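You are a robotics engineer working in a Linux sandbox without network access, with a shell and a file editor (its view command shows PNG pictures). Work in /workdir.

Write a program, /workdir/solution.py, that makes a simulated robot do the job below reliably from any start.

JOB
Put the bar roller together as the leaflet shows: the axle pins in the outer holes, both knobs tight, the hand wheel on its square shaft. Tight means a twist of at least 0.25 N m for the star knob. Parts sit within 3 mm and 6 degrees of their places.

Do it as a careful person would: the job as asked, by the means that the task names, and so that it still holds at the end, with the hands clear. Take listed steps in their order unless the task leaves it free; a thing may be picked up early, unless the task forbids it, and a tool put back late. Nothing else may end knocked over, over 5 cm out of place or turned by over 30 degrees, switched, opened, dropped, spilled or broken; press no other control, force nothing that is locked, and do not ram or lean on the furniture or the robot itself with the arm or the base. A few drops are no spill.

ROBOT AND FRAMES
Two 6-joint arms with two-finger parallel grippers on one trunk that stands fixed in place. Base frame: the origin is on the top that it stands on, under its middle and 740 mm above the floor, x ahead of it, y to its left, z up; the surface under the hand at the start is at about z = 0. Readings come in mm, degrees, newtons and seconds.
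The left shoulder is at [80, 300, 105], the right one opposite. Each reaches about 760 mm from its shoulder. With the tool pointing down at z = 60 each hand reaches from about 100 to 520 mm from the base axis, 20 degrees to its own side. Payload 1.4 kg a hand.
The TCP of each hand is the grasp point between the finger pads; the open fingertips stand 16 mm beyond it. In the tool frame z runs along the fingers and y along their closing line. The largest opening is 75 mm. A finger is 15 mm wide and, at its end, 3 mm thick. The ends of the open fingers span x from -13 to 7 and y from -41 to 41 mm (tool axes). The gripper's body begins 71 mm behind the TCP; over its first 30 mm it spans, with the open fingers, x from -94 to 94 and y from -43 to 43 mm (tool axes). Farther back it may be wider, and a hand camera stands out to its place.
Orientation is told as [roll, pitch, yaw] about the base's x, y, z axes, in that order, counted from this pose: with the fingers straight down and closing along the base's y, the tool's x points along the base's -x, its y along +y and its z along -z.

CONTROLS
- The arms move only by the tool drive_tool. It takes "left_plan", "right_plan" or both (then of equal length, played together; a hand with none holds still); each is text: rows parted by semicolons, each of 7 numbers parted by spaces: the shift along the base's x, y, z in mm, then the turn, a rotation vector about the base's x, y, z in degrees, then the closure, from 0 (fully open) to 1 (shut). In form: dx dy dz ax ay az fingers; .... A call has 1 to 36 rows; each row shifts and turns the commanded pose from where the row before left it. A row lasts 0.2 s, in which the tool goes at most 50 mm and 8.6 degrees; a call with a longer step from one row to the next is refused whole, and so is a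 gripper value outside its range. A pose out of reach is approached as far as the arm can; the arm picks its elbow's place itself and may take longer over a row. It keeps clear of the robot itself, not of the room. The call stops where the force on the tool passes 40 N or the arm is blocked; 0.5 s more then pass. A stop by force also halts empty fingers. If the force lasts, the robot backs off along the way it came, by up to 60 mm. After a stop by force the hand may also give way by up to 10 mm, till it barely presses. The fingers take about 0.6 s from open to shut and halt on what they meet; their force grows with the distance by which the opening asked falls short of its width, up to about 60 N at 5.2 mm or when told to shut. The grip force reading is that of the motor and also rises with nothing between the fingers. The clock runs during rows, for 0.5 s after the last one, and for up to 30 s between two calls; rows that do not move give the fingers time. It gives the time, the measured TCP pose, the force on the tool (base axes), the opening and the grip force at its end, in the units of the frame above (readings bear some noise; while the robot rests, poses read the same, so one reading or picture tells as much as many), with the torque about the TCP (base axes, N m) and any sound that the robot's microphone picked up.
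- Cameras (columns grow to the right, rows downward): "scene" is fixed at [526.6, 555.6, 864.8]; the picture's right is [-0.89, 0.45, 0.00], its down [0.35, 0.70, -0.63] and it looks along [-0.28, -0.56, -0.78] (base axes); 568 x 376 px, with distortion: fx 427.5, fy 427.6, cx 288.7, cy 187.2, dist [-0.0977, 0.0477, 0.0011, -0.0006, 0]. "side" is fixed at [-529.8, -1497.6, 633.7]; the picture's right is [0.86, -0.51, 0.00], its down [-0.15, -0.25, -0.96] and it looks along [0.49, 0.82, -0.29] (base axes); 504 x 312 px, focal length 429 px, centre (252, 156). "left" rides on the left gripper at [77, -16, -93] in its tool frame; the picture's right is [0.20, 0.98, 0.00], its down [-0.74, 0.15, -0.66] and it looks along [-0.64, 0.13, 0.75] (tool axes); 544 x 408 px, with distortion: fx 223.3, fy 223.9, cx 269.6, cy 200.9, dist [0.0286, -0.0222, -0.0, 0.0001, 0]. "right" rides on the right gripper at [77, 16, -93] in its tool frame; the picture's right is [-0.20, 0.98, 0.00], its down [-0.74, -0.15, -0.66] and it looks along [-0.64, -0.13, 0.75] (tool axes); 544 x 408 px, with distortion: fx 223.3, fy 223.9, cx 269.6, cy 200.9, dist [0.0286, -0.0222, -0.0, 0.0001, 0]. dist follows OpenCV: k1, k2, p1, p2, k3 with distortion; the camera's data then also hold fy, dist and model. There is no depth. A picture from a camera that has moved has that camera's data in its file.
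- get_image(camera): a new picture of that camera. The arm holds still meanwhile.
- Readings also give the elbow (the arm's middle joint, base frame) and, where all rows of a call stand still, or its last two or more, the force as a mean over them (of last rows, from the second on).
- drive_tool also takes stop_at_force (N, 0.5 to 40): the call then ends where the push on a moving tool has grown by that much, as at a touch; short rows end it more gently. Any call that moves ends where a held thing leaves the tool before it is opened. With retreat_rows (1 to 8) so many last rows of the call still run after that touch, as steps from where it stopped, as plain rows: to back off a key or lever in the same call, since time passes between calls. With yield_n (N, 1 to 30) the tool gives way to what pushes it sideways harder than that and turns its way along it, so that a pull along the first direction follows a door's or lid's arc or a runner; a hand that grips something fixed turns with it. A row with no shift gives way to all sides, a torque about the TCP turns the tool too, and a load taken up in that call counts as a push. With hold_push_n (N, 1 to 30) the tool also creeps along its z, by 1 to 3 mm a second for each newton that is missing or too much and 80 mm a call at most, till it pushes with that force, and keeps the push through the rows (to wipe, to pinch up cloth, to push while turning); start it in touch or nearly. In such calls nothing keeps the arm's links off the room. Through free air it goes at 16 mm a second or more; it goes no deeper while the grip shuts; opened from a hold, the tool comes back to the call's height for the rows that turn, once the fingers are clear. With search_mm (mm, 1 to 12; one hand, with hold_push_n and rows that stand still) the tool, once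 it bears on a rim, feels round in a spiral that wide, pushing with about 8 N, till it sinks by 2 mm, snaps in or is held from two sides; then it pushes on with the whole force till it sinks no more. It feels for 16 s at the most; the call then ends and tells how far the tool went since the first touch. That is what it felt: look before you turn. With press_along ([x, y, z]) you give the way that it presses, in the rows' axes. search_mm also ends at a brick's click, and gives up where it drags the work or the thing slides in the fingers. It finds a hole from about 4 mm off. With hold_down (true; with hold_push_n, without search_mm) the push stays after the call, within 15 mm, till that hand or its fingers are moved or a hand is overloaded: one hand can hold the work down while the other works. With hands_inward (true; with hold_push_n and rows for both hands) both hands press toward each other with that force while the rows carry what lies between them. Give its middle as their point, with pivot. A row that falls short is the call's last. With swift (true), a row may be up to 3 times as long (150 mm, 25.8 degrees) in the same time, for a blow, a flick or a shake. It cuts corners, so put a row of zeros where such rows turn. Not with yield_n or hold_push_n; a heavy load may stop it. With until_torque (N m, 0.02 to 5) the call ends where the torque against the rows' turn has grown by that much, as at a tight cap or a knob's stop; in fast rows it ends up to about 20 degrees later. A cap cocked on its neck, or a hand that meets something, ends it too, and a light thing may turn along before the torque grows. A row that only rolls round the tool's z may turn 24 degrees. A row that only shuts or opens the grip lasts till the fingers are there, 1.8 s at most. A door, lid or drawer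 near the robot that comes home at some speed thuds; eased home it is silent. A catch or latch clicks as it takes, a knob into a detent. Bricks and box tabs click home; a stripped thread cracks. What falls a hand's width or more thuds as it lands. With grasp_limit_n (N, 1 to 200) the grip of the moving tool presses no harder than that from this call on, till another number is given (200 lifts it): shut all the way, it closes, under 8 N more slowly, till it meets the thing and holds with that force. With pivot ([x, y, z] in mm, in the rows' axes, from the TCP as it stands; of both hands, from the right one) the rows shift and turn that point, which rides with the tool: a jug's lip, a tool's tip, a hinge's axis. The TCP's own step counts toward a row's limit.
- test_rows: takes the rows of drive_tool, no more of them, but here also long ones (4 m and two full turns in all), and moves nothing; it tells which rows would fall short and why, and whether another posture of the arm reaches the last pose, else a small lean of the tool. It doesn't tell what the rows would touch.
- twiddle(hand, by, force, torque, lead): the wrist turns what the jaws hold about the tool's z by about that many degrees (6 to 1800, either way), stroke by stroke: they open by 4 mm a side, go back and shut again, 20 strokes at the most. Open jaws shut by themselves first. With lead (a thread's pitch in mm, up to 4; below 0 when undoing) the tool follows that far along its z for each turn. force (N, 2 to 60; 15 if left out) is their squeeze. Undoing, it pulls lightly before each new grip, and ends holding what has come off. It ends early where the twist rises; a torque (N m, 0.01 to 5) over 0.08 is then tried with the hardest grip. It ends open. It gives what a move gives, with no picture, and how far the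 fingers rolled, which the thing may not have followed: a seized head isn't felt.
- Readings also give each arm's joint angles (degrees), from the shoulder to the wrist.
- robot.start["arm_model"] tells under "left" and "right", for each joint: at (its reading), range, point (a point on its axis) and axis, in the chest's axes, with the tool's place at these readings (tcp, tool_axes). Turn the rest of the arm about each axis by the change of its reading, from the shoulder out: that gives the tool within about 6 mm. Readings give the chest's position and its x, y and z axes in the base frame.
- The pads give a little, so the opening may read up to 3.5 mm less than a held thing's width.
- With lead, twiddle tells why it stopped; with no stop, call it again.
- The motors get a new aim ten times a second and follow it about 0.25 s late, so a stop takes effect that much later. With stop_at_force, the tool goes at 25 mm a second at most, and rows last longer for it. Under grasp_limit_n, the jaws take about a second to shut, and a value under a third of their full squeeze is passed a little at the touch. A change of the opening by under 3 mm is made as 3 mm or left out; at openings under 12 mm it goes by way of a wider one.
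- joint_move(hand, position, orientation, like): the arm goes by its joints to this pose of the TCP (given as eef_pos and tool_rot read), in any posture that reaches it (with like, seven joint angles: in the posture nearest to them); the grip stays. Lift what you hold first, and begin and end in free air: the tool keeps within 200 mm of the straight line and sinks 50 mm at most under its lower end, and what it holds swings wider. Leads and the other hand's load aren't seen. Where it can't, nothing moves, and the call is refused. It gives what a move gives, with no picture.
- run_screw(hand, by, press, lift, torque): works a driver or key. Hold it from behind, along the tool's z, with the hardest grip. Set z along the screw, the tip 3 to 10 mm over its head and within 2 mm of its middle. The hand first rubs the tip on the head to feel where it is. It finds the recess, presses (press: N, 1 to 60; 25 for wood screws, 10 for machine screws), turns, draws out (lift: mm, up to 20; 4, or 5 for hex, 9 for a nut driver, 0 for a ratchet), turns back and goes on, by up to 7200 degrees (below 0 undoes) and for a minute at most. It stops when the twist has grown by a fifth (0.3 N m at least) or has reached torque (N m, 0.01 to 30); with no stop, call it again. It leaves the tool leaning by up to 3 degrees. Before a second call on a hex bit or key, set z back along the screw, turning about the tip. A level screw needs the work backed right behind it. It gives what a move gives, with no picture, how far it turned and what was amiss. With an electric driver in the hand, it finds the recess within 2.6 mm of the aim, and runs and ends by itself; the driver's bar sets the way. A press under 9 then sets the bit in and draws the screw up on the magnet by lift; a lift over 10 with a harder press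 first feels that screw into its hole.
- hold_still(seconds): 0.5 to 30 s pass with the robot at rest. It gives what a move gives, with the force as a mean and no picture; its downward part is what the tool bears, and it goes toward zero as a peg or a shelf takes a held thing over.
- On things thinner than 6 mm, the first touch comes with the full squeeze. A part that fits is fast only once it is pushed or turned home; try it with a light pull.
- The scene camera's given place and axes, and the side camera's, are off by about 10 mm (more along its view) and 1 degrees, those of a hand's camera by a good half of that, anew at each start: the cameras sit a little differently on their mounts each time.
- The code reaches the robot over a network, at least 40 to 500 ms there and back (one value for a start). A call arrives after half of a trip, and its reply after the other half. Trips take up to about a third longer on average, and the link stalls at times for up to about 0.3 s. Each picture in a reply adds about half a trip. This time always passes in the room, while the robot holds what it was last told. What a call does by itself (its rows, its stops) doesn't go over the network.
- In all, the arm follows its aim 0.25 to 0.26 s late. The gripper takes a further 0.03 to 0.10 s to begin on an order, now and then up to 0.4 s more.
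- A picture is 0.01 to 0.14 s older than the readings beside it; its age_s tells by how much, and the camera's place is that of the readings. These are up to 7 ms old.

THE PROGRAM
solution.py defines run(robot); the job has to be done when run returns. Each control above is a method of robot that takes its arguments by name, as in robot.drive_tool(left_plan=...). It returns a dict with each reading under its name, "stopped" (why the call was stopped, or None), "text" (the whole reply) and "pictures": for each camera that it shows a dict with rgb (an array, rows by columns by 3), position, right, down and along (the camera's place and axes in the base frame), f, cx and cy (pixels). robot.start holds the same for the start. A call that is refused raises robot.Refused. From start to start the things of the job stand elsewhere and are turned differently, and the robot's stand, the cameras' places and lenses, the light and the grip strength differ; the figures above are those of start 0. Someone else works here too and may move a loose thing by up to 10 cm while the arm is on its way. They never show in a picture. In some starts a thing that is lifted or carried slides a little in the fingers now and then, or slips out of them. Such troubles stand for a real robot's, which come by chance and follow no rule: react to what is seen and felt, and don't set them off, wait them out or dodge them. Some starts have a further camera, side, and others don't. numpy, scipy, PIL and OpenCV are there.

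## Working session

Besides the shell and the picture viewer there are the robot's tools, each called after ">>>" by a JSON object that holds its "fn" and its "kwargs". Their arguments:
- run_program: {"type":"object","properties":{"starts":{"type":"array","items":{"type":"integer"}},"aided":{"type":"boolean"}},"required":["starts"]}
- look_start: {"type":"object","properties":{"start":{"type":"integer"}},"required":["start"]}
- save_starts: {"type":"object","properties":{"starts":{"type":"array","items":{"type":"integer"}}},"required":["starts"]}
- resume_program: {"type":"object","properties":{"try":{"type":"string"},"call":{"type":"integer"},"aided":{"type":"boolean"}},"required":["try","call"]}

Start 0 reads:
time: 0.0
left_eef_pos: [398.3, 294.6, 115.7]
left_tool_rot: [-0.7, 0.3, 0.2]
left_contact_force: [-0.9, 0.0, 0.3]
left_torque: [0.04, -0.03, 0.02]
left_opening: 75.0
left_finger_force: 0.1
left_joint angles: [0.4, 25.0, 0.0, 76.2, 79.1, 89.3, 0.7]
left_elbow: [192.0, 299.2, 344.0]
right_eef_pos: [398.2, -294.8, 120.9]
right_tool_rot: [0.7, 1.3, -0.2]
right_contact_force: [0.1, 0.0, 0.0]
right_torque: [0.0, -0.03, -0.02]
right_opening: 75.0
right_finger_force: 0.0
right_joint angles: [0.5, 26.1, 0.0, 73.6, 81.6, 89.3, 0.6]
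right_elbow: [196.1, -299.0, 341.9]
chest position: [-0.1, -0.2, 105.1]
chest axes: [[1.0, 0.0, 0.0], [0.0, 1.0, 0.0], [0.0, 0.0, 1.0]]
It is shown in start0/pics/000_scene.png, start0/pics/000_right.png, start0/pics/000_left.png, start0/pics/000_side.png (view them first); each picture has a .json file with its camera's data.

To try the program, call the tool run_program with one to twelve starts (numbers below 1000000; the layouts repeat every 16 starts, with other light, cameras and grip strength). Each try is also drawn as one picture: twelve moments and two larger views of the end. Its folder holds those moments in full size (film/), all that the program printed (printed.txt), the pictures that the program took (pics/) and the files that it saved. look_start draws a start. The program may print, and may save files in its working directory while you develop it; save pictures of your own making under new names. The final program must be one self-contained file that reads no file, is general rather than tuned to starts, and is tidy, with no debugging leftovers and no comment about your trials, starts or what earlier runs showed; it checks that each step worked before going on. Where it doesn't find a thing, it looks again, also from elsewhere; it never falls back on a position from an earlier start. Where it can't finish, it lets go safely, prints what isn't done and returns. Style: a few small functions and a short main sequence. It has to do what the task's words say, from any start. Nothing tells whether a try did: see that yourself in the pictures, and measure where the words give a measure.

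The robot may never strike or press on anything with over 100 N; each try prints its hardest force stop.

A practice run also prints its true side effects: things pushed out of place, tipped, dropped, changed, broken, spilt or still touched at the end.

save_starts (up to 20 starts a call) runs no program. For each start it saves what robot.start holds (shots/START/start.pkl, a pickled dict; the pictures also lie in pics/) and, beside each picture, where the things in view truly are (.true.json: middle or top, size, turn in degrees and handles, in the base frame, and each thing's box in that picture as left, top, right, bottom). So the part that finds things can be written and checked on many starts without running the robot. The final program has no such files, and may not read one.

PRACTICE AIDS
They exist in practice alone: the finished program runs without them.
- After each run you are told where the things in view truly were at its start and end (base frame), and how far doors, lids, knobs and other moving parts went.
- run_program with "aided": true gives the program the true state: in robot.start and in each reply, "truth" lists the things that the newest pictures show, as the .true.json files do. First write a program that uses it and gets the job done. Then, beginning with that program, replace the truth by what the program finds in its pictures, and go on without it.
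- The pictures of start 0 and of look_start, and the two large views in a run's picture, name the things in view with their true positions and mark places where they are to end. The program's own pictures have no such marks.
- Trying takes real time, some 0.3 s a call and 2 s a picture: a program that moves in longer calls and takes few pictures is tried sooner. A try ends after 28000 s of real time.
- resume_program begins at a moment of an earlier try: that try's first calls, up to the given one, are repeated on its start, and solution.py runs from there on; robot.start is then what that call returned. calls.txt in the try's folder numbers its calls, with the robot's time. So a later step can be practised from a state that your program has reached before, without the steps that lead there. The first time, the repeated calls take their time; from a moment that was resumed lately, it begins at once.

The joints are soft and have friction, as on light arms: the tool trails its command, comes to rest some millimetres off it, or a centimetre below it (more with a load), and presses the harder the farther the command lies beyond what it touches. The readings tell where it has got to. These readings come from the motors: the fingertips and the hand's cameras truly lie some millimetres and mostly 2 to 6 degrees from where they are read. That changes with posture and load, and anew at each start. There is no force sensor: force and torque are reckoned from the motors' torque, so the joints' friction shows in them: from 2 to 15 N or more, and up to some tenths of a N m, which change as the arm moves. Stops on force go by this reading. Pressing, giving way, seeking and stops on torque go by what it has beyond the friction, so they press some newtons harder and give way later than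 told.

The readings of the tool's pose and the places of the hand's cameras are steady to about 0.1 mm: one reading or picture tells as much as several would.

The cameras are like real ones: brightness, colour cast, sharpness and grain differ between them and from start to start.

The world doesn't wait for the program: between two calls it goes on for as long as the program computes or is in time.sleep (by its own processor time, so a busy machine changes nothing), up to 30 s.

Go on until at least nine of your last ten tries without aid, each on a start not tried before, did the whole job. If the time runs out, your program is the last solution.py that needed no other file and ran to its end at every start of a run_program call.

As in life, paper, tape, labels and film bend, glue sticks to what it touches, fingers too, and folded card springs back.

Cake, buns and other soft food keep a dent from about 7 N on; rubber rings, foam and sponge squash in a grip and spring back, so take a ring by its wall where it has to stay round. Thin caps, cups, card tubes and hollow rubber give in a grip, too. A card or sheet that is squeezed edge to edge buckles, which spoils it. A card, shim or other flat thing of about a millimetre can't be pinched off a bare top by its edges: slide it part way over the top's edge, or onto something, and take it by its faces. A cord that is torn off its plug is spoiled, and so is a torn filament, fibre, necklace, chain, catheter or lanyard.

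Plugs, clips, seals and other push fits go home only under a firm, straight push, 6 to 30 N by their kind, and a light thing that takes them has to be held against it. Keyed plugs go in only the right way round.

```bash
cd /workdir && ls -laR . | head -50 && cat start0/pics/*.json && nproc && free -g && python3 -c "import cv2, scipy, numpy, sys; print(cv2.__version__, scipy.__version__, numpy.__version__, sys.version)"; pip list 2>/dev/null
```

```text
.:
total 16
drwxr-xr-x  4 agent agent 4096 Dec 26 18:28 .
drwxr-xr-x 22 root  root  4096 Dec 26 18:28 ..
drwxr-xr-x  2 agent agent 4096 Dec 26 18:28 pics
drwxr-xr-x  3 agent agent 4096 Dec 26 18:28 start0

./pics:
total 8
drwxr-xr-x 2 agent agent 4096 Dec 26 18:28 .
drwxr-xr-x 4 agent agent 4096 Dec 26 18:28 ..

./start0:
total 12
drwxr-xr-x 3 agent agent 4096 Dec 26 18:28 .
drwxr-xr-x 4 agent agent 4096 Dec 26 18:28 ..
drwxr-xr-x 2 agent agent 4096 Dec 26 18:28 pics

./start0/pics:
total 1176
drwxr-xr-x 2 agent agent   4096 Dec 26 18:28 .
drwxr-xr-x 3 agent agent   4096 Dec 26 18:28 ..
-rw-r--r-- 1 agent agent    272 Jan  1  1970 000_left.json
-rw-r--r-- 1 agent agent 315465 Jan  1  1970 000_left.png
-rw-r--r-- 1 agent agent    273 Jan  1  1970 000_right.json
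-rw-r--r-- 1 agent agent 295979 Jan  1  1970 000_right.png
-rw-r--r-- 1 agent agent    273 Jan  1  1970 000_scene.json
-rw-r--r-- 1 agent agent 348889 Jan  1  1970 000_scene.png
-rw-r--r-- 1 agent agent    197 Jan  1  1970 000_side.json
-rw-r--r-- 1 agent agent 208811 Jan  1  1970 000_side.png
{"position": [321.9, 279.7, 208.3], "right": [-0.2066, 0.9784, -0.0099], "down": [0.7417, 0.1633, 0.6505], "along": [0.6381, 0.1271, -0.7594], "f": 223.3, "cx": 269.6, "cy": 200.9, "fy": 223.9, "dist": [0.0286, -0.0222, -0.0, 0.0001, 0], "model": "radial", "age_s": 0.046}{"position": [323.6, -279.6, 216.2], "right": [0.2064, 0.9785, 0.0066], "down": [0.7534, -0.1632, 0.6371], "along": [0.6243, -0.1265, -0.7709], "f": 223.3, "cx": 269.6, "cy": 200.9, "fy": 223.9, "dist": [0.0286, -0.0222, -0.0, 0.0001, 0], "model": "radial", "age_s": 0.041}{"position": [526.6, 555.6, 864.8], "right": [-0.8938, 0.4485, 0.0], "down": [0.3498, 0.6971, -0.6259], "along": [-0.2807, -0.5594, -0.7799], "f": 427.5, "cx": 288.7, "cy": 187.2, "fy": 427.6, "dist": [-0.0977, 0.0477, 0.0011, -0.0006, 0], "model": "radial", "age_s": 0.02}{"position": [-529.8, -1497.6, 633.7], "right": [0.8574, -0.5146, 0.0], "down": [-0.1493, -0.2487, -0.957], "along": [0.4925, 0.8206, -0.2901], "f": 428.6, "cx": 252.0, "cy": 156.0, "age_s": 0.034}2
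               total        used        free      shared  buff/cache   available
Mem:               3           0           3           0           0           3
Swap:              0           0           0
4.12.0 1.16.1 2.3.5 3.13.15 (main, Aug  5 2026, 12:25:43) [GCC 15.3.0]
```

View /workdir/start0/pics/000_scene.png

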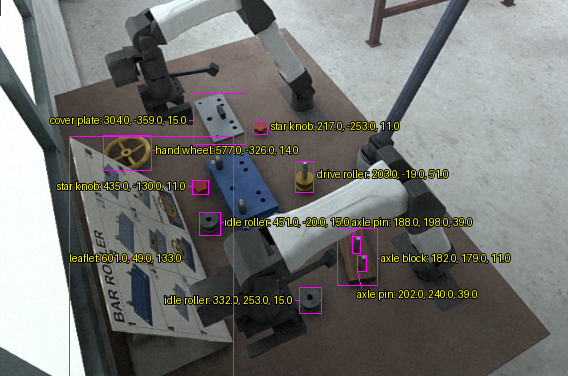

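View /workdir/start0/pics/000_right.png

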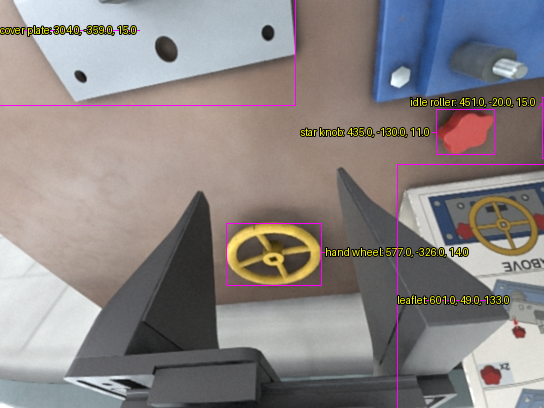

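View /workdir/start0/pics/000_left.png

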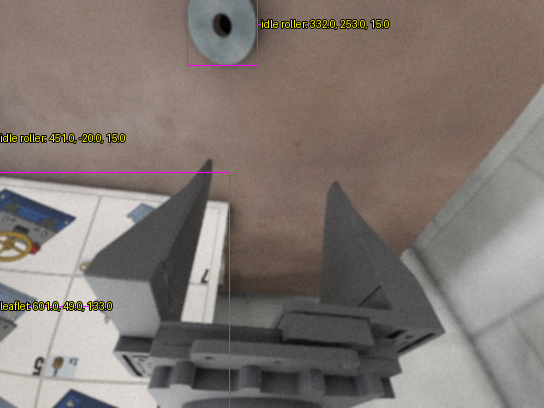

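View /workdir/start0/pics/000_side.png

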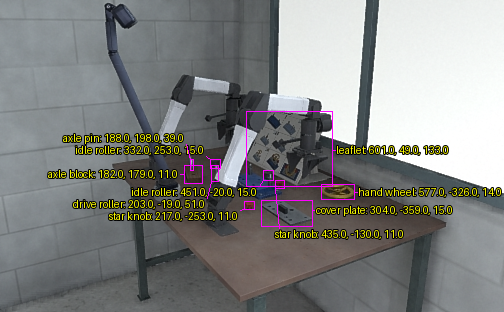

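>>> {"fn": "save_starts", "kwargs": {"starts": [0,1,2,3,4,5,6,7,8,9,10,11,12,13,14,15]}}

```text
shots/0: start.pkl, pics/000_scene.true.json, pics/000_right.true.json, pics/000_left.true.json, pics/000_side.true.json
shots/1: start.pkl, pics/000_scene.true.json, pics/000_right.true.json, pics/000_left.true.json, pics/000_side.true.json
shots/2: start.pkl, pics/000_scene.true.json, pics/000_right.true.json, pics/000_left.true.json, pics/000_side.true.json
shots/3: start.pkl, pics/000_scene.true.json, pics/000_right.true.json, pics/000_left.true.json, pics/000_side.true.json
shots/4: start.pkl, pics/000_scene.true.json, pics/000_right.true.json, pics/000_left.true.json, pics/000_side.true.json
shots/5: start.pkl, pics/000_scene.true.json, pics/000_right.true.json, pics/000_left.true.json, pics/000_side.true.json
shots/6: start.pkl, pics/000_scene.true.json, pics/000_right.true.json, pics/000_left.true.json, pics/000_side.true.json
shots/7: start.pkl, pics/000_scene.true.json, pics/000_right.true.json, pics/000_left.true.json, pics/000_side.true.json
shots/8: start.pkl, pics/000_scene.true.json, pics/000_right.true.json, pics/000_left.true.json, pics/000_side.true.json
shots/9: start.pkl, pics/000_scene.true.json, pics/000_right.true.json, pics/000_left.true.json, pics/000_side.true.json
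shots/10: start.pkl, pics/000_scene.true.json, pics/000_right.true.json, pics/000_left.true.json, pics/000_side.true.json
shots/11: start.pkl, pics/000_scene.true.json, pics/000_right.true.json, pics/000_left.true.json, pics/000_side.true.json
shots/12: start.pkl, pics/000_scene.true.json, pics/000_right.true.json, pics/000_left.true.json, pics/000_side.true.json
shots/13: start.pkl, pics/000_scene.true.json, pics/000_right.true.json, pics/000_left.true.json, pics/000_side.true.json
shots/14: start.pkl, pics/000_scene.true.json, pics/000_right.true.json, pics/000_left.true.json, pics/000_side.true.json
shots/15: start.pkl, pics/000_scene.true.json, pics/000_right.true.json, pics/000_left.true.json, pics/000_side.true.json
```

>>> {"fn": "look_start", "kwargs": {"start": 1}}

```text
time: 0.0
left_eef_pos: [398.3, 294.3, 118.0]
left_tool_rot: [-0.7, 0.4, 0.1]
left_contact_force: [-0.6, 0.0, -0.1]
left_torque: [-0.05, -0.01, 0.01]
left_opening: 74.9
left_finger_force: 0.0
left_joint angles: [0.5, 25.1, 0.0, 75.5, 79.7, 89.3, 0.6]
left_elbow: [192.0, 299.0, 343.9]
right_eef_pos: [398.1, -294.5, 123.8]
right_tool_rot: [0.7, 0.7, -0.1]
right_contact_force: [-0.3, -0.2, -0.1]
right_torque: [0.0, -0.01, -0.04]
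right_opening: 74.9
right_finger_force: 0.0
right_joint angles: [0.5, 25.4, 0.0, 73.7, 81.5, 89.3, 0.6]
right_elbow: [193.0, -299.0, 343.0]
chest position: [-0.1, -0.1, 104.8]
chest axes: [[1.0, 0.0, 0.0], [0.0, 1.0, 0.0], [0.0, 0.0, 1.0]]
pictures: runs/002_start1/pics/000_scene.png, runs/002_start1/pics/000_right.png, runs/002_start1/pics/000_left.png, runs/002_start1/pics/000_side.png
```

```bash
cd /workdir && ls -R shots/0 runs && python3 -c "
import json
d=json.load(open('shots/0/pics/000_scene.true.json'))
print(json.dumps(d)[:6000])
import pickle
s=pickle.load(open('shots/0/start.pkl','rb'))
for k,v in s.items():
    if k=='pictures':
        for c,p in v.items(): print(c,{a:(b if a!='rgb' else b.shape) for a,b in p.items()})
    else: print(k,v)
"
```

```text
runs:
002_start1

runs/002_start1:
pics

runs/002_start1/pics:
000_left.json
000_left.png
000_right.json
000_right.png
000_scene.json
000_scene.png
000_side.json
000_side.png

shots/0:
pics
start.pkl

shots/0/pics:
000_left.json
000_left.png
000_left.true.json
000_right.json
000_right.png
000_right.true.json
000_scene.json
000_scene.png
000_scene.true.json
000_side.json
000_side.png
000_side.true.json
{"time_s": 0.0, "things": [{"name": "axle pin", "centre": [202.0, 240.0, 39.0], "size": [12.0, 12.0, 68.0], "yaw": -108.0, "tilt": 0, "foot_top_z": [5.0, 73.0], "box": [357, 255, 366, 271]}, {"name": "idle roller", "centre": [332.0, 253.0, 15.0], "size": [44.0, 44.0, 30.0], "yaw": -156.0, "tilt": 0, "foot_top_z": [0.0, 30.0], "box": [299, 287, 321, 313]}, {"name": "axle pin", "centre": [188.0, 198.0, 39.0], "size": [12.0, 12.0, 68.0], "yaw": -108.0, "tilt": 0, "foot_top_z": [5.0, 73.0], "box": [352, 236, 360, 253]}, {"name": "idle roller", "centre": [451.0, -20.0, 15.0], "size": [44.0, 44.0, 30.0], "yaw": -103.0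, "tilt": 0, "foot_top_z": [0.0, 30.0], "box": [199, 212, 220, 235]}, {"name": "drive roller", "centre": [203.0, -19.0, 51.0], "size": [44.0, 44.0, 101.0], "yaw": 80.0, "tilt": 0, "foot_top_z": [0.0, 101.0], "box": [295, 161, 313, 192]}, {"name": "cover plate", "centre": [304.0, -359.0, 15.0], "size": [188.0, 90.0, 30.0], "yaw": -91.0, "tilt": 0, "foot_top_z": [0.0, 30.0], "box": [193, 93, 245, 144]}, {"name": "hand wheel", "centre": [577.0, -326.0, 14.0], "size": [134.0, 134.0, 27.0], "yaw": -169.0, "tilt": 0, "foot_top_z": [0.0, 27.0], "box": [103, 135, 151, 170]}, {"name": "star knob", "centre": [435.0, -130.0, 11.0], "size": [37.0, 35.0, 22.0], "yaw": 54.0, "tilt": 0, "foot_top_z": [0.0, 22.0], "box": [192, 180, 208, 194]}, {"name": "star knob", "centre": [217.0, -253.0, 11.0], "size": [37.0, 35.0, 22.0], "yaw": -2.0, "tilt": 0, "foot_top_z": [0.0, 22.0], "box": [253, 121, 267, 134]}, {"name": "axle block", "centre": [182.0, 179.0, 11.0], "size": [180.0, 60.0, 22.0], "yaw": -108.0, "tilt": 0, "foot_top_z": [0.0, 22.0], "box": [337, 228, 377, 285]}, {"name": "leaflet", "centre": [601.0, 49.0, 133.0], "size": [420.0, 193.0, 265.0], "yaw": -91.0, "tilt": 0, "foot_top_z": [0.0, 265.0], "box": [69, 136, 233, 384]}]}
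stopped None
text time: 0.0
left_eef_pos: [398.3, 294.6, 115.7]
left_tool_rot: [-0.7, 0.3, 0.2]
left_contact_force: [-0.9, 0.0, 0.3]
left_torque: [0.04, -0.03, 0.02]
left_opening: 75.0
left_finger_force: 0.1
left_joint angles: [0.4, 25.0, 0.0, 76.2, 79.1, 89.3, 0.7]
left_elbow: [192.0, 299.2, 344.0]
right_eef_pos: [398.2, -294.8, 120.9]
right_tool_rot: [0.7, 1.3, -0.2]
right_contact_force: [0.1, 0.0, 0.0]
right_torque: [0.0, -0.03, -0.02]
right_opening: 75.0
right_finger_force: 0.0
right_joint angles: [0.5, 26.1, 0.0, 73.6, 81.6, 89.3, 0.6]
right_elbow: [196.1, -299.0, 341.9]
chest position: [-0.1, -0.2, 105.1]
chest axes: [[1.0, 0.0, 0.0], [0.0, 1.0, 0.0], [0.0, 0.0, 1.0]]
time 0.0
left_eef_pos [398.3, 294.6, 115.7]
left_tool_rot [-0.7, 0.3, 0.2]
left_contact_force [-0.9, 0.0, 0.3]
left_torque [0.04, -0.03, 0.02]
left_opening 75.0
left_finger_force 0.1
left_joint angles [0.4, 25.0, 0.0, 76.2, 79.1, 89.3, 0.7]
left_elbow [192.0, 299.2, 344.0]
right_eef_pos [398.2, -294.8, 120.9]
right_tool_rot [0.7, 1.3, -0.2]
right_contact_force [0.1, 0.0, 0.0]
right_torque [0.0, -0.03, -0.02]
right_opening 75.0
right_finger_force 0.0
right_joint angles [0.5, 26.1, 0.0, 73.6, 81.6, 89.3, 0.6]
right_elbow [196.1, -299.0, 341.9]
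chest position [-0.1, -0.2, 105.1]
chest axes [[1.0, 0.0, 0.0], [0.0, 1.0, 0.0], [0.0, 0.0, 1.0]]
scene {'position': array([526.6, 555.6, 864.8]), 'right': array([-0.8938,  0.4485,  0.    ]), 'down': array([ 0.3498,  0.6971, -0.6259]), 'along': array([-0.2807, -0.5594, -0.7799]), 'f': 427.5, 'cx': 288.7, 'cy': 187.2, 'fy': 427.6, 'dist': array([-0.0977,  0.0477,  0.0011, -0.0006,  0.    ]), 'model': 'radial', 'age_s': 0.02, 'rgb': (376, 568, 3)}
right {'position': array([ 323.6, -279.6,  216.2]), 'right': array([0.2064, 0.9785, 0.0066]), 'down': array([ 0.7534, -0.1632,  0.6371]), 'along': array([ 0.6243, -0.1265, -0.7709]), 'f': 223.3, 'cx': 269.6, 'cy': 200.9, 'fy': 223.9, 'dist': array([ 0.0286, -0.0222, -0.    ,  0.0001,  0.    ]), 'model': 'radial', 'age_s': 0.041, 'rgb': (408, 544, 3)}
left {'position': array([321.9, 279.7, 208.3]), 'right': array([-0.2066,  0.9784, -0.0099]), 'down': array([0.7417, 0.1633, 0.6505]), 'along': array([ 0.6381,  0.1271, -0.7594]), 'f': 223.3, 'cx': 269.6, 'cy': 200.9, 'fy': 223.9, 'dist': array([ 0.0286, -0.0222, -0.    ,  0.0001,  0.    ]), 'model': 'radial', 'age_s': 0.046, 'rgb': (408, 544, 3)}
side {'position': array([ -529.8, -1497.6,   633.7]), 'right': array([ 0.8574, -0.5146,  0.    ]), 'down': array([-0.1493, -0.2487, -0.957 ]), 'along': array([ 0.4925,  0.8206, -0.2901]), 'f': 428.6, 'cx': 252.0, 'cy': 156.0, 'age_s': 0.034, 'rgb': (312, 504, 3)}
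arm_model {'left': {'at': [0.44, 25.0, 0.0, 76.16, 79.14, 89.32, 0.68], 'range': [[-148.0, 173.0], [-88.0, 118.0], [0.0, 0.0], [2.0, 175.0], [-88.0, 88.0], [2.0, 178.0], [-118.0, 118.0]], 'point': [[60.0, 300.0, -40.9], [80.0, 299.8, 0.0], [80.0, 299.8, 0.0], [191.5, 299.0, 239.3], [443.5, 297.0, 250.8], [482.6, 296.7, 176.6], [443.0, 296.6, 141.5]], 'axis': [[0.0, 0.0, -1.0], [0.0078, 1.0, 0.0], [0.0, 0.0, 0.0], [0.0078, 1.0, 0.0], [0.0078, 1.0, 0.0], [1.0, -0.0078, -0.0051], [0.0052, 0.0119, 0.9999]], 'slides': [False, False, False, False, False, False, False], 'tcp': [398.3, 294.9, 10.7], 'tool_axes': [[-1.0, -0.004, 0.0053], [-0.0041, 0.9999, -0.0118], [-0.0052, -0.0119, -0.9999]]}, 'right': {'at': [0.48, 26.13, 0.0, 73.57, 81.63, 89.33, 0.64], 'range': [[-148.0, 173.0], [-88.0, 118.0], [0.0, 0.0], [2.0, 175.0], [-88.0, 88.0], [2.0, 178.0], [-118.0, 118.0]], 'point': [[60.0, -300.0, -40.9], [80.0, -299.8, 0.0], [80.0, -299.8, 0.0], [196.3, -298.8, 237.1], [447.9, -296.7, 254.9], [485.6, -296.4, 180.0], [445.3, -296.4, 145.6]], 'axis': [[0.0, 0.0, 1.0], [-0.0084, 1.0, 0.0], [0.0, 0.0, 0.0], [-0.0084, 1.0, 0.0], [-0.0084, 1.0, 0.0], [-0.9997, -0.0084, 0.0232], [-0.0233, 0.0115, -0.9997]], 'slides': [False, False, False, False, False, False, False], 'tcp': [398.3, -294.7, 15.7], 'tool_axes': [[-0.9997, 0.0028, 0.0233], [0.0031, 0.9999, 0.0114], [-0.0233, 0.0115, -0.9997]]}}
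```

```bash
cd /workdir && mkdir -p v && python3 -c "
import cv2, numpy as np
ims=[cv2.imread(f'shots/{i}/pics/000_scene.png') for i in range(16)]
print([i.shape for i in ims])
H=max(i.shape[0] for i in ims);W=max(i.shape[1] for i in ims)
def pad(i):
    o=np.zeros((H,W,3),np.uint8);o[:i.shape[0],:i.shape[1]]=i;return o
ims=[pad(i) for i in ims]
for k in range(2):
  cv2.imwrite(f'v/scenes{k}.png',np.vstack([np.hstack(ims[k*8+r*3:k*8+r*3+3] if r<2 else ims[k*8+6:k*8+8]+[ims[0]*0]) for r in range(3)]))
cv2.imwrite('v/s0.png',cv2.resize(cv2.imread('shots/0/pics/000_scene.png'),None,fx=3,fy=3,interpolation=cv2.INTER_CUBIC))
"
```

```text
[(376, 568, 3), (376, 568, 3), (376, 568, 3), (376, 568, 3), (376, 568, 3), (376, 568, 3), (376, 568, 3), (376, 568, 3), (376, 568, 3), (376, 568, 3), (376, 568, 3), (376, 568, 3), (376, 568, 3), (376, 568, 3), (376, 568, 3), (376, 568, 3)]
```

View /workdir/v/scenes0.png

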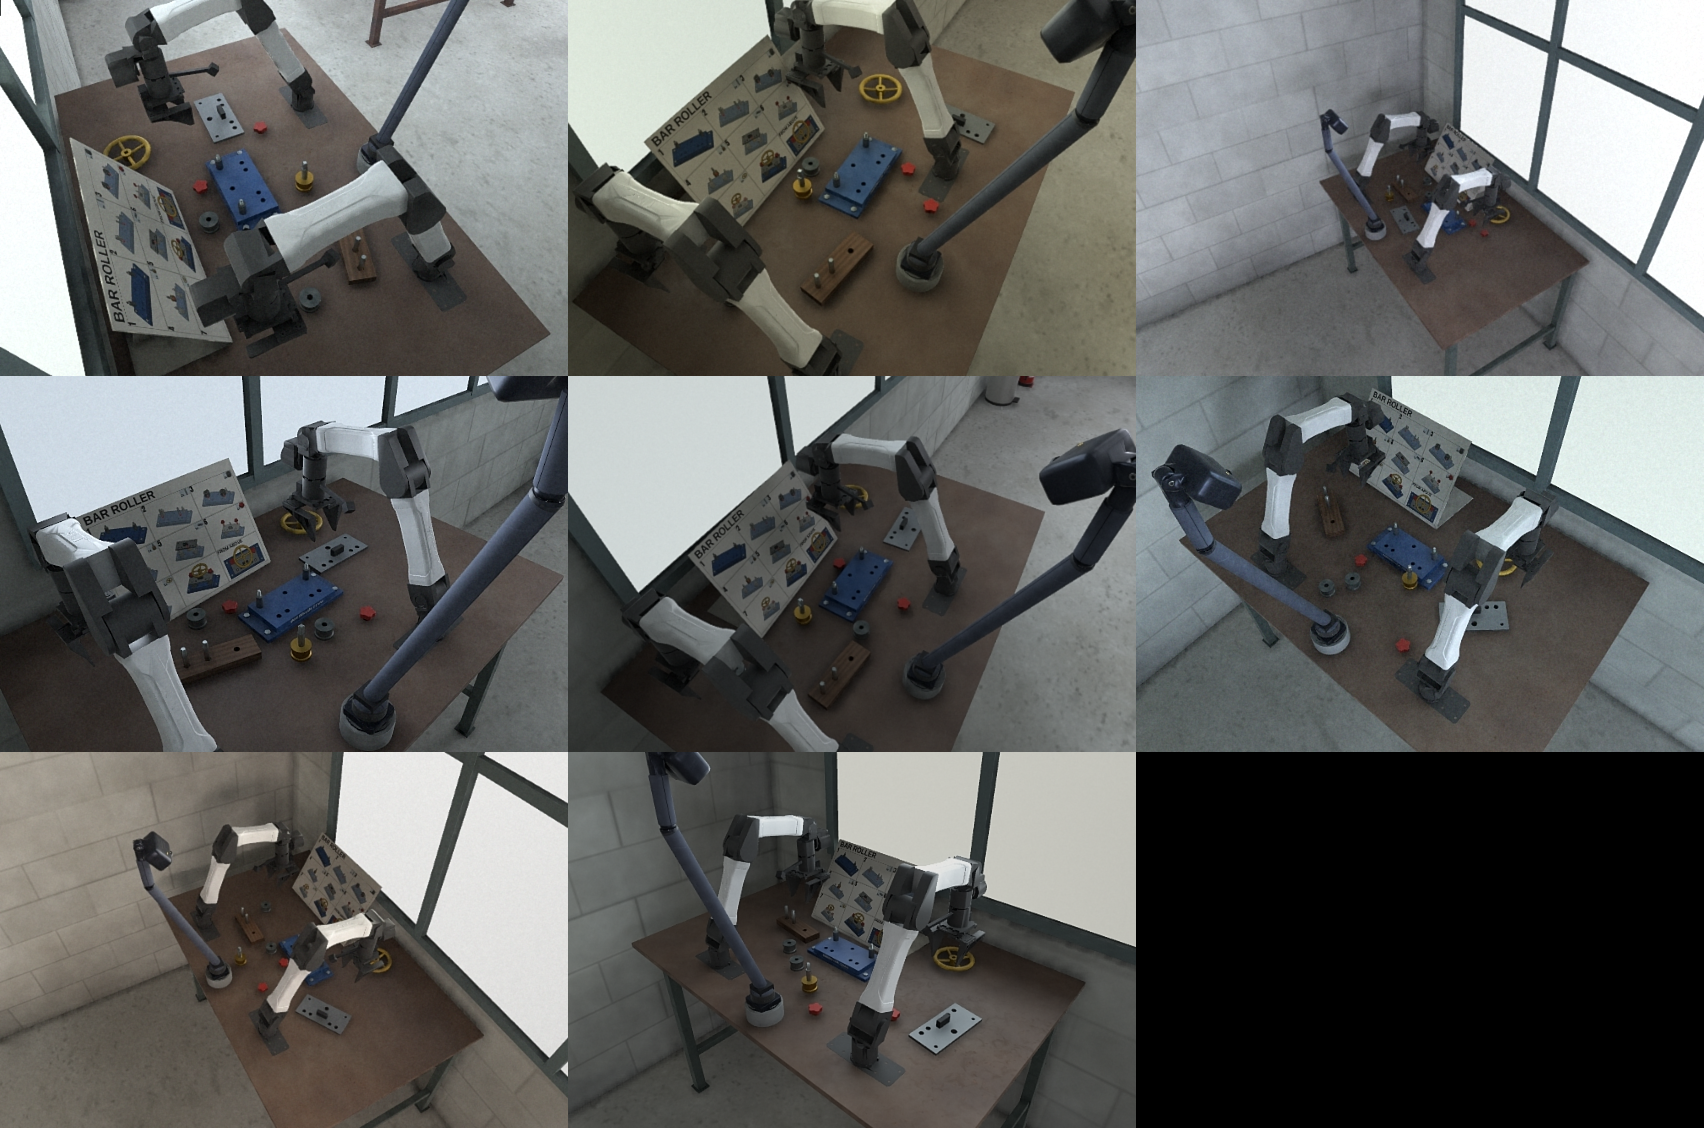

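View /workdir/v/scenes1.png

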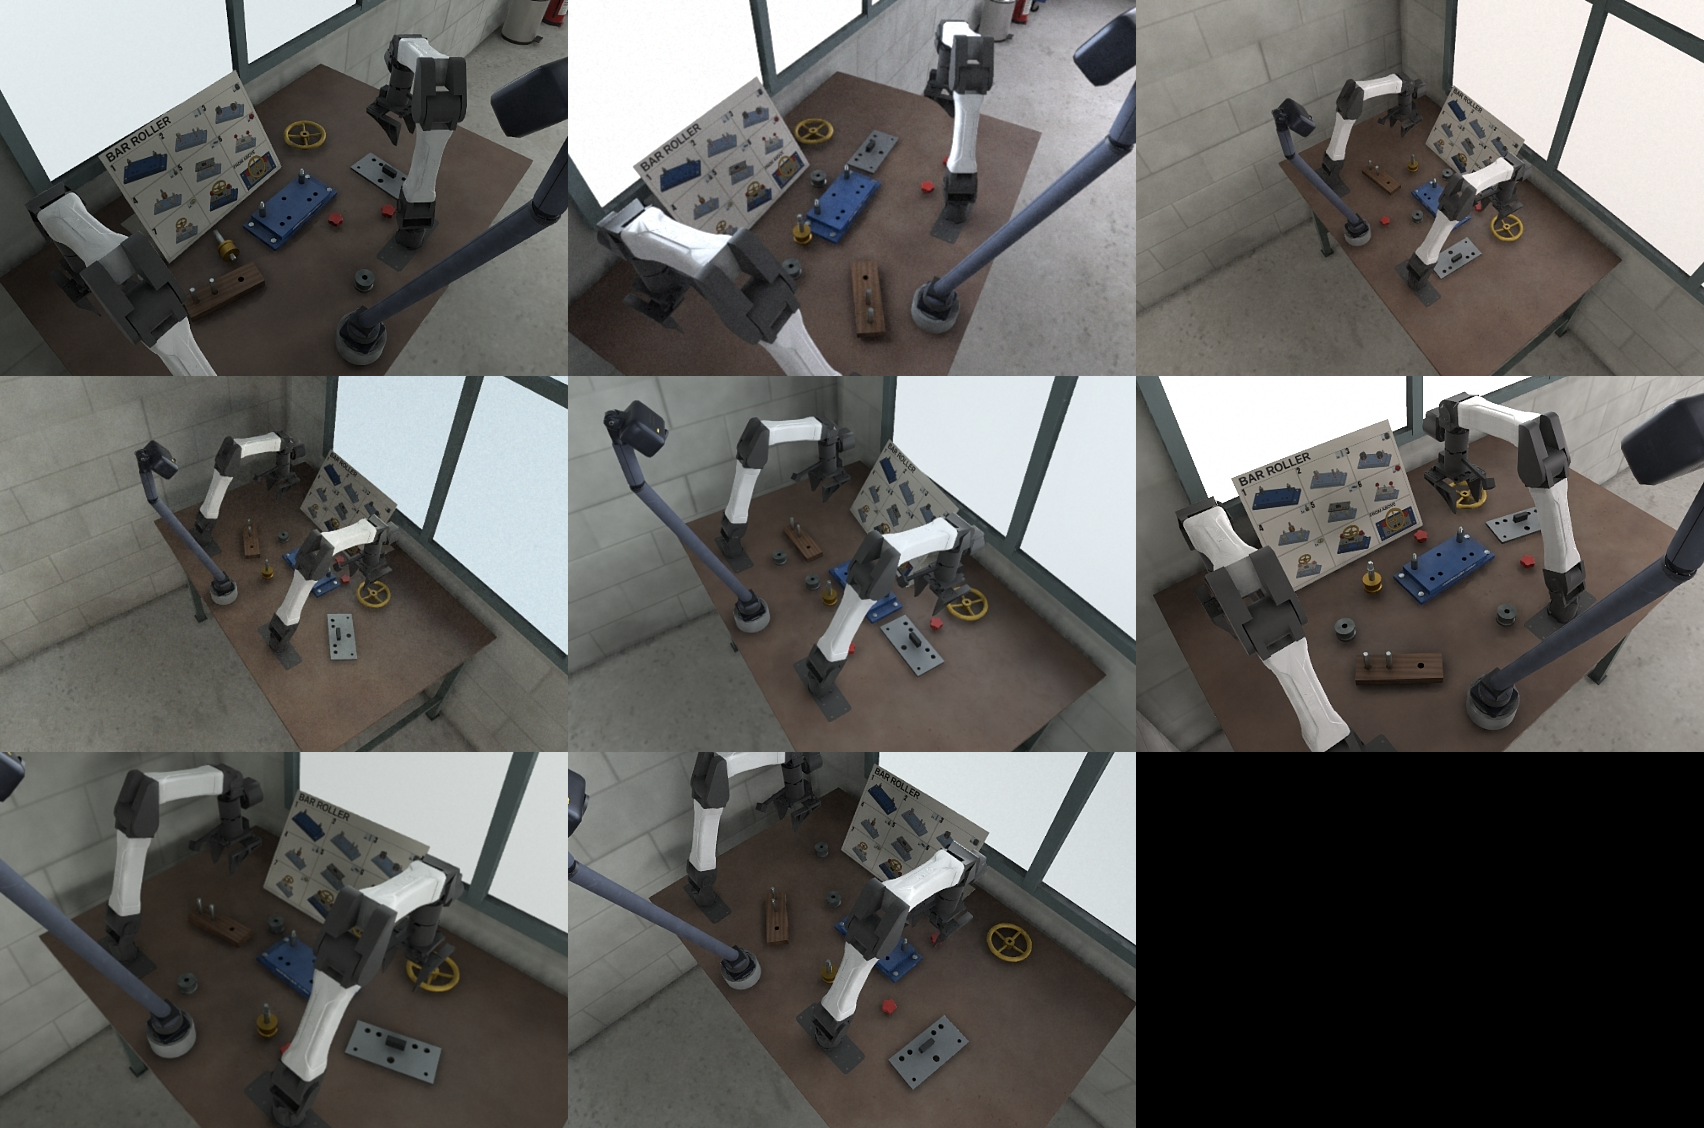

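View /workdir/v/s0.png

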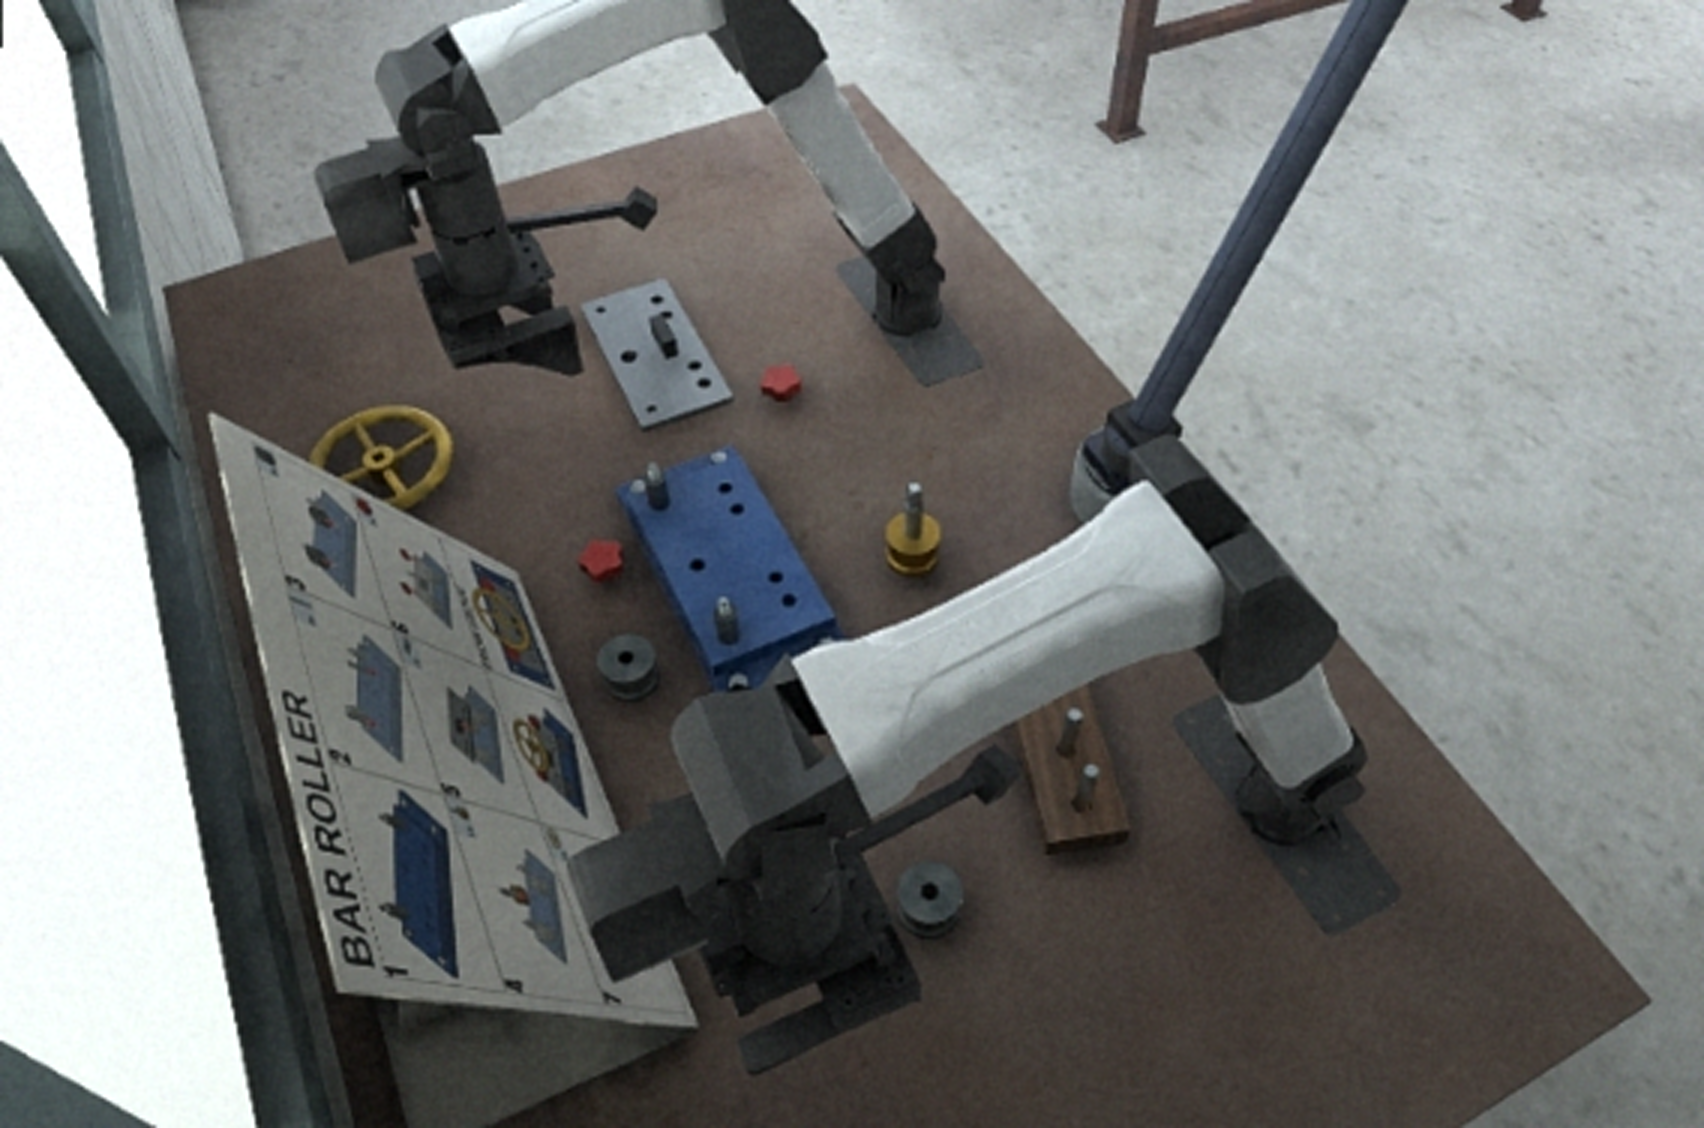

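```bash
cd /workdir && python3 -c "
import json,glob,pickle
for i in range(16):
    T={}
    for f in sorted(glob.glob(f'shots/{i}/pics/*.true.json')):
        d=json.load(open(f))
        for t in d['things']:
            T[(t['name'],tuple(t['centre']))]=t
    s=pickle.load(open(f'shots/{i}/start.pkl','rb'))
    print('---',i,list(s['pictures']), s['left_eef_pos'],s['right_eef_pos'],s['chest position'], s['pictures']['left']['f'], s['pictures']['left']['rgb'].shape)
    print('; '.join(f\"{k[0]} {[int(x) for x in t['centre']]} y{t['yaw']:.0f}\"+(f\" TILT{t['tilt']}\" if t['tilt'] else '') for k,t in sorted(T.items())))
    sz={k[0]:t['size'] for k,t in T.items()}
    if i<3: print(sz)
"; cat runs/002_start1/pics/000_left.json
```

```text
--- 0 ['scene', 'right', 'left', 'side'] [398.3, 294.6, 115.7] [398.2, -294.8, 120.9] [-0.1, -0.2, 105.1] 223.3 (408, 544, 3)
axle block [182, 179, 11] y-108; axle pin [188, 198, 39] y-108; axle pin [202, 240, 39] y-108; cover plate [304, -359, 15] y-91; drive roller [203, -19, 51] y80; hand wheel [577, -326, 14] y-169; idle roller [332, 253, 15] y-156; idle roller [451, -20, 15] y-103; leaflet [601, 49, 133] y-91; star knob [217, -253, 11] y-2; star knob [435, -130, 11] y54
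{'axle pin': [12.0, 12.0, 68.0], 'idle roller': [44.0, 44.0, 30.0], 'drive roller': [44.0, 44.0, 101.0], 'cover plate': [188.0, 90.0, 30.0], 'hand wheel': [134.0, 134.0, 27.0], 'star knob': [37.0, 35.0, 22.0], 'axle block': [180.0, 60.0, 22.0], 'leaflet': [420.0, 193.0, 265.0]}
--- 1 ['scene', 'right', 'left', 'side'] [398.3, 294.3, 118.0] [398.1, -294.5, 123.8] [-0.1, -0.1, 104.8] 223.3 (408, 544, 3)
axle block [159, 82, 11] y-100; axle pin [163, 102, 39] y-100; axle pin [170, 146, 39] y-100; cover plate [93, -488, 15] y177; drive roller [338, -52, 51] y15; hand wheel [349, -491, 14] y-152; idle roller [325, 253, 15] y-115; idle roller [366, -131, 15] y94; leaflet [511, -67, 133] y-90; star knob [44, -167, 11] y-71; star knob [142, -246, 11] y77
{'axle pin': [12.0, 12.0, 68.0], 'idle roller': [44.0, 44.0, 30.0], 'drive roller': [44.0, 44.0, 101.0], 'cover plate': [188.0, 90.0, 30.0], 'hand wheel': [134.0, 134.0, 27.0], 'star knob': [37.0, 35.0, 22.0], 'leaflet': [420.0, 193.0, 265.0], 'axle block': [180.0, 60.0, 22.0]}
--- 2 ['scene', 'right', 'left', 'side'] [399.1, 294.6, 110.8] [398.1, -295.2, 121.0] [-0.0, 0.0, 105.0] 223.3 (408, 544, 3)
axle block [272, 190, 11] y-90; axle pin [272, 210, 39] y-90; axle pin [272, 255, 39] y-90; cover plate [161, 1, 15] y82; drive roller [173, 173, 51] y105; hand wheel [565, -229, 14] y20; idle roller [358, 77, 15] y-120; idle roller [417, 189, 15] y-22; leaflet [563, 91, 133] y-91; star knob [425, -213, 11] y-72; star knob [430, -302, 11] y163
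{'axle pin': [12.0, 12.0, 68.0], 'idle roller': [44.0, 44.0, 30.0], 'drive roller': [44.0, 44.0, 101.0], 'cover plate': [188.0, 90.0, 30.0], 'hand wheel': [134.0, 134.0, 27.0], 'star knob': [37.0, 35.0, 22.0], 'axle block': [180.0, 60.0, 22.0], 'leaflet': [420.0, 193.0, 265.0]}
--- 3 ['scene', 'right', 'left', 'side'] [398.0, 294.3, 116.2] [396.9, -294.3, 121.7] [0.0, -0.1, 104.9] 223.3 (408, 544, 3)
axle block [319, 109, 11] y-108; axle pin [326, 128, 39] y-108; axle pin [339, 171, 39] y-108; cover plate [422, -366, 15] y-92; drive roller [205, -28, 51] y-173; hand wheel [590, -400, 14] y-33; idle roller [224, -119, 15] y173; idle roller [450, 74, 15] y152; leaflet [601, 4, 133] y-88; star knob [191, -230, 11] y-142; star knob [431, -8, 11] y-29
--- 4 ['scene', 'right', 'left', 'side'] [397.4, 294.1, 115.3] [398.4, -294.9, 120.7] [-0.1, -0.0, 105.1] 223.3 (408, 544, 3)
axle block [184, 92, 11] y-96; axle pin [186, 112, 39] y-96; axle pin [191, 157, 39] y-96; cover plate [266, -465, 15] y94; drive roller [356, 4, 51] y-15; hand wheel [506, -495, 14] y-146; idle roller [200, -41, 15] y176; idle roller [411, 219, 15] y44; leaflet [527, -94, 133] y-87; star knob [139, -174, 11] y-78; star knob [374, -210, 11] y-90
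--- 5 ['scene', 'right', 'left', 'side'] [397.0, 294.7, 124.1] [396.6, -295.3, 126.0] [0.1, -0.1, 105.0] 223.3 (408, 544, 3)
axle block [308, 328, 11] y-123; axle pin [319, 344, 39] y-123; axle pin [344, 382, 39] y-123; cover plate [297, -256, 15] y131; drive roller [263, -54, 51] y-27; hand wheel [500, -197, 14] y-148; idle roller [98, 119, 15] y-164; idle roller [163, 79, 15] y91; leaflet [588, 231, 133] y-93; star knob [101, -169, 11] y-96; star knob [233, 115, 11] y106
--- 6 ['scene', 'right', 'left', 'side'] [397.4, 294.2, 114.3] [401.2, -293.4, 120.1] [-0.0, -0.0, 105.0] 223.3 (408, 544, 3)
axle block [217, 179, 11] y-92; axle pin [217, 199, 39] y-92; axle pin [219, 244, 39] y-92; cover plate [267, -340, 15] y-61; drive roller [104, 23, 51] y124; hand wheel [582, -230, 14] y11; idle roller [243, 26, 15] y177; idle roller [334, 254, 15] y140; leaflet [607, 113, 133] y-89; star knob [124, -133, 11] y177; star knob [252, -64, 11] y-140
--- 7 ['scene', 'right', 'left', 'side'] [397.7, 294.7, 115.9] [398.9, -295.1, 121.2] [-0.1, -0.1, 105.0] 223.3 (408, 544, 3)
axle block [361, 273, 11] y-97; axle pin [363, 293, 39] y-97; axle pin [369, 337, 39] y-97; cover plate [276, -391, 15] y173; drive roller [147, -18, 51] y-123; hand wheel [549, -243, 14] y144; idle roller [207, 104, 15] y-82; idle roller [256, 195, 15] y176; leaflet [544, 95, 133] y-94; star knob [94, -95, 11] y-112; star knob [214, -263, 11] y-43
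--- 8 ['scene', 'right', 'left', 'side'] [397.3, 294.8, 116.2] [218.7, -510.5, 119.8] [0.1, -0.1, 104.9] 223.3 (408, 544, 3)
axle block [298, 105, 11] y-108; axle pin [304, 124, 39] y-108; axle pin [317, 167, 39] y-108; cover plate [219, -442, 15] y-6; drive roller [382, 21, 22] y74 TILT90; hand wheel [498, -422, 14] y-44; idle roller [73, -119, 15] y87; idle roller [452, 195, 15] y129; leaflet [556, -69, 133] y-88; star knob [144, -330, 11] y1; star knob [231, -220, 11] y-12
--- 9 ['scene', 'right', 'left', 'side'] [397.2, 295.2, 115.6] [189.3, -628.6, 118.3] [-0.0, 0.1, 105.0] 223.3 (408, 544, 3)
axle block [145, 44, 11] y-57; axle pin [109, 98, 39] y-57; axle pin [134, 60, 39] y-57; cover plate [371, -423, 15] y91; drive roller [365, -23, 51] y-70; hand wheel [582, -401, 14] y-12; idle roller [334, 68, 15] y155; idle roller [446, -222, 15] y124; leaflet [606, -60, 133] y-90; star knob [145, -479, 11] y-108; star knob [160, -345, 11] y-163
--- 10 ['scene', 'right', 'left', 'side'] [396.5, 294.8, 111.5] [398.3, -294.0, 120.0] [0.2, 0.1, 105.0] 223.3 (408, 544, 3)
axle block [228, 177, 11] y-82; axle pin [219, 241, 39] y-82; axle pin [225, 197, 39] y-82; cover plate [230, -305, 15] y-3; drive roller [368, 140, 51] y36; hand wheel [474, -328, 14] y-104; idle roller [230, -77, 15] y9; idle roller [464, 23, 15] y21; leaflet [607, 27, 133] y-90; star knob [116, -17, 11] y73; star knob [455, -190, 11] y-168
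--- 11 ['scene', 'right', 'left', 'side'] [399.2, 294.4, 117.4] [396.0, -294.7, 123.9] [0.2, 0.0, 104.9] 223.3 (408, 544, 3)
axle block [220, 185, 11] y-114; axle pin [228, 203, 39] y-114; axle pin [246, 244, 39] y-114; cover plate [261, -393, 15] y-122; drive roller [182, -16, 51] y-36; hand wheel [469, -312, 14] y178; idle roller [343, 126, 15] y176; idle roller [457, -22, 15] y-144; leaflet [606, 40, 133] y-90; star knob [424, -198, 11] y-151; star knob [467, -105, 11] y-79
--- 12 ['scene', 'right', 'left', 'side'] [397.4, 295.1, 114.4] [398.7, -295.0, 120.1] [0.1, -0.0, 105.0] 223.3 (408, 544, 3)
axle block [277, 207, 11] y-90; axle pin [276, 227, 39] y-90; axle pin [276, 272, 39] y-90; cover plate [338, -325, 15] y88; drive roller [222, -72, 51] y151; hand wheel [564, -305, 14] y162; idle roller [176, 175, 15] y118; idle roller [215, 21, 15] y-75; leaflet [579, 52, 133] y-98; star knob [179, -247, 11] y-5; star knob [438, -313, 11] y-43
--- 13 ['scene', 'right', 'left', 'side'] [398.8, 294.8, 115.3] [398.6, -294.6, 120.6] [-0.0, -0.0, 105.2] 223.3 (408, 544, 3)
axle block [179, 93, 11] y-127; axle pin [192, 109, 39] y-127; axle pin [219, 144, 39] y-127; cover plate [329, -459, 15] y75; drive roller [396, 7, 51] y-3; hand wheel [515, -411, 14] y-165; idle roller [132, -181, 15] y174; idle roller [332, 127, 15] y2; leaflet [604, -31, 133] y-92; star knob [214, -349, 11] y123; star knob [459, -197, 11] y48
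--- 14 ['scene', 'right', 'left', 'side'] [396.3, 295.6, 115.7] [397.7, -295.1, 120.8] [-0.0, 0.1, 105.1] 223.3 (408, 544, 3)
axle block [296, 202, 11] y-80; axle pin [285, 266, 39] y-80; axle pin [292, 222, 39] y-80; cover plate [311, -363, 15] y111; drive roller [157, -137, 51] y141; hand wheel [556, -301, 14] y-70; idle roller [109, 92, 15] y-174; idle roller [402, 92, 15] y-2; leaflet [600, 40, 133] y-88; star knob [148, -211, 11] y-175; star knob [459, -153, 11] y13
--- 15 ['scene', 'right', 'left', 'side'] [397.5, 294.7, 115.2] [397.7, -294.7, 120.7] [-0.1, -0.0, 105.1] 223.3 (408, 544, 3)
axle block [179, 82, 11] y-124; axle pin [190, 98, 39] y-124; axle pin [215, 136, 39] y-124; cover plate [217, -495, 15] y175; drive roller [168, -177, 51] y124; hand wheel [616, -442, 14] y-1; idle roller [345, 15, 15] y-144; idle roller [454, 205, 15] y126; leaflet [611, -39, 133] y-89; star knob [224, -346, 11] y18; star knob [471, -292, 11] y-32
{"position": [321.5, 278.7, 210.7], "right": [-0.205, 0.9787, -0.0109], "down": [0.7428, 0.1628, 0.6494], "along": [0.6374, 0.1251, -0.7603], "f": 223.3, "cx": 269.6, "cy": 200.9, "fy": 223.9, "dist": [0.0286, -0.0222, -0.0, 0.0001, 0], "model": "radial", "age_s": 0.038}
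```

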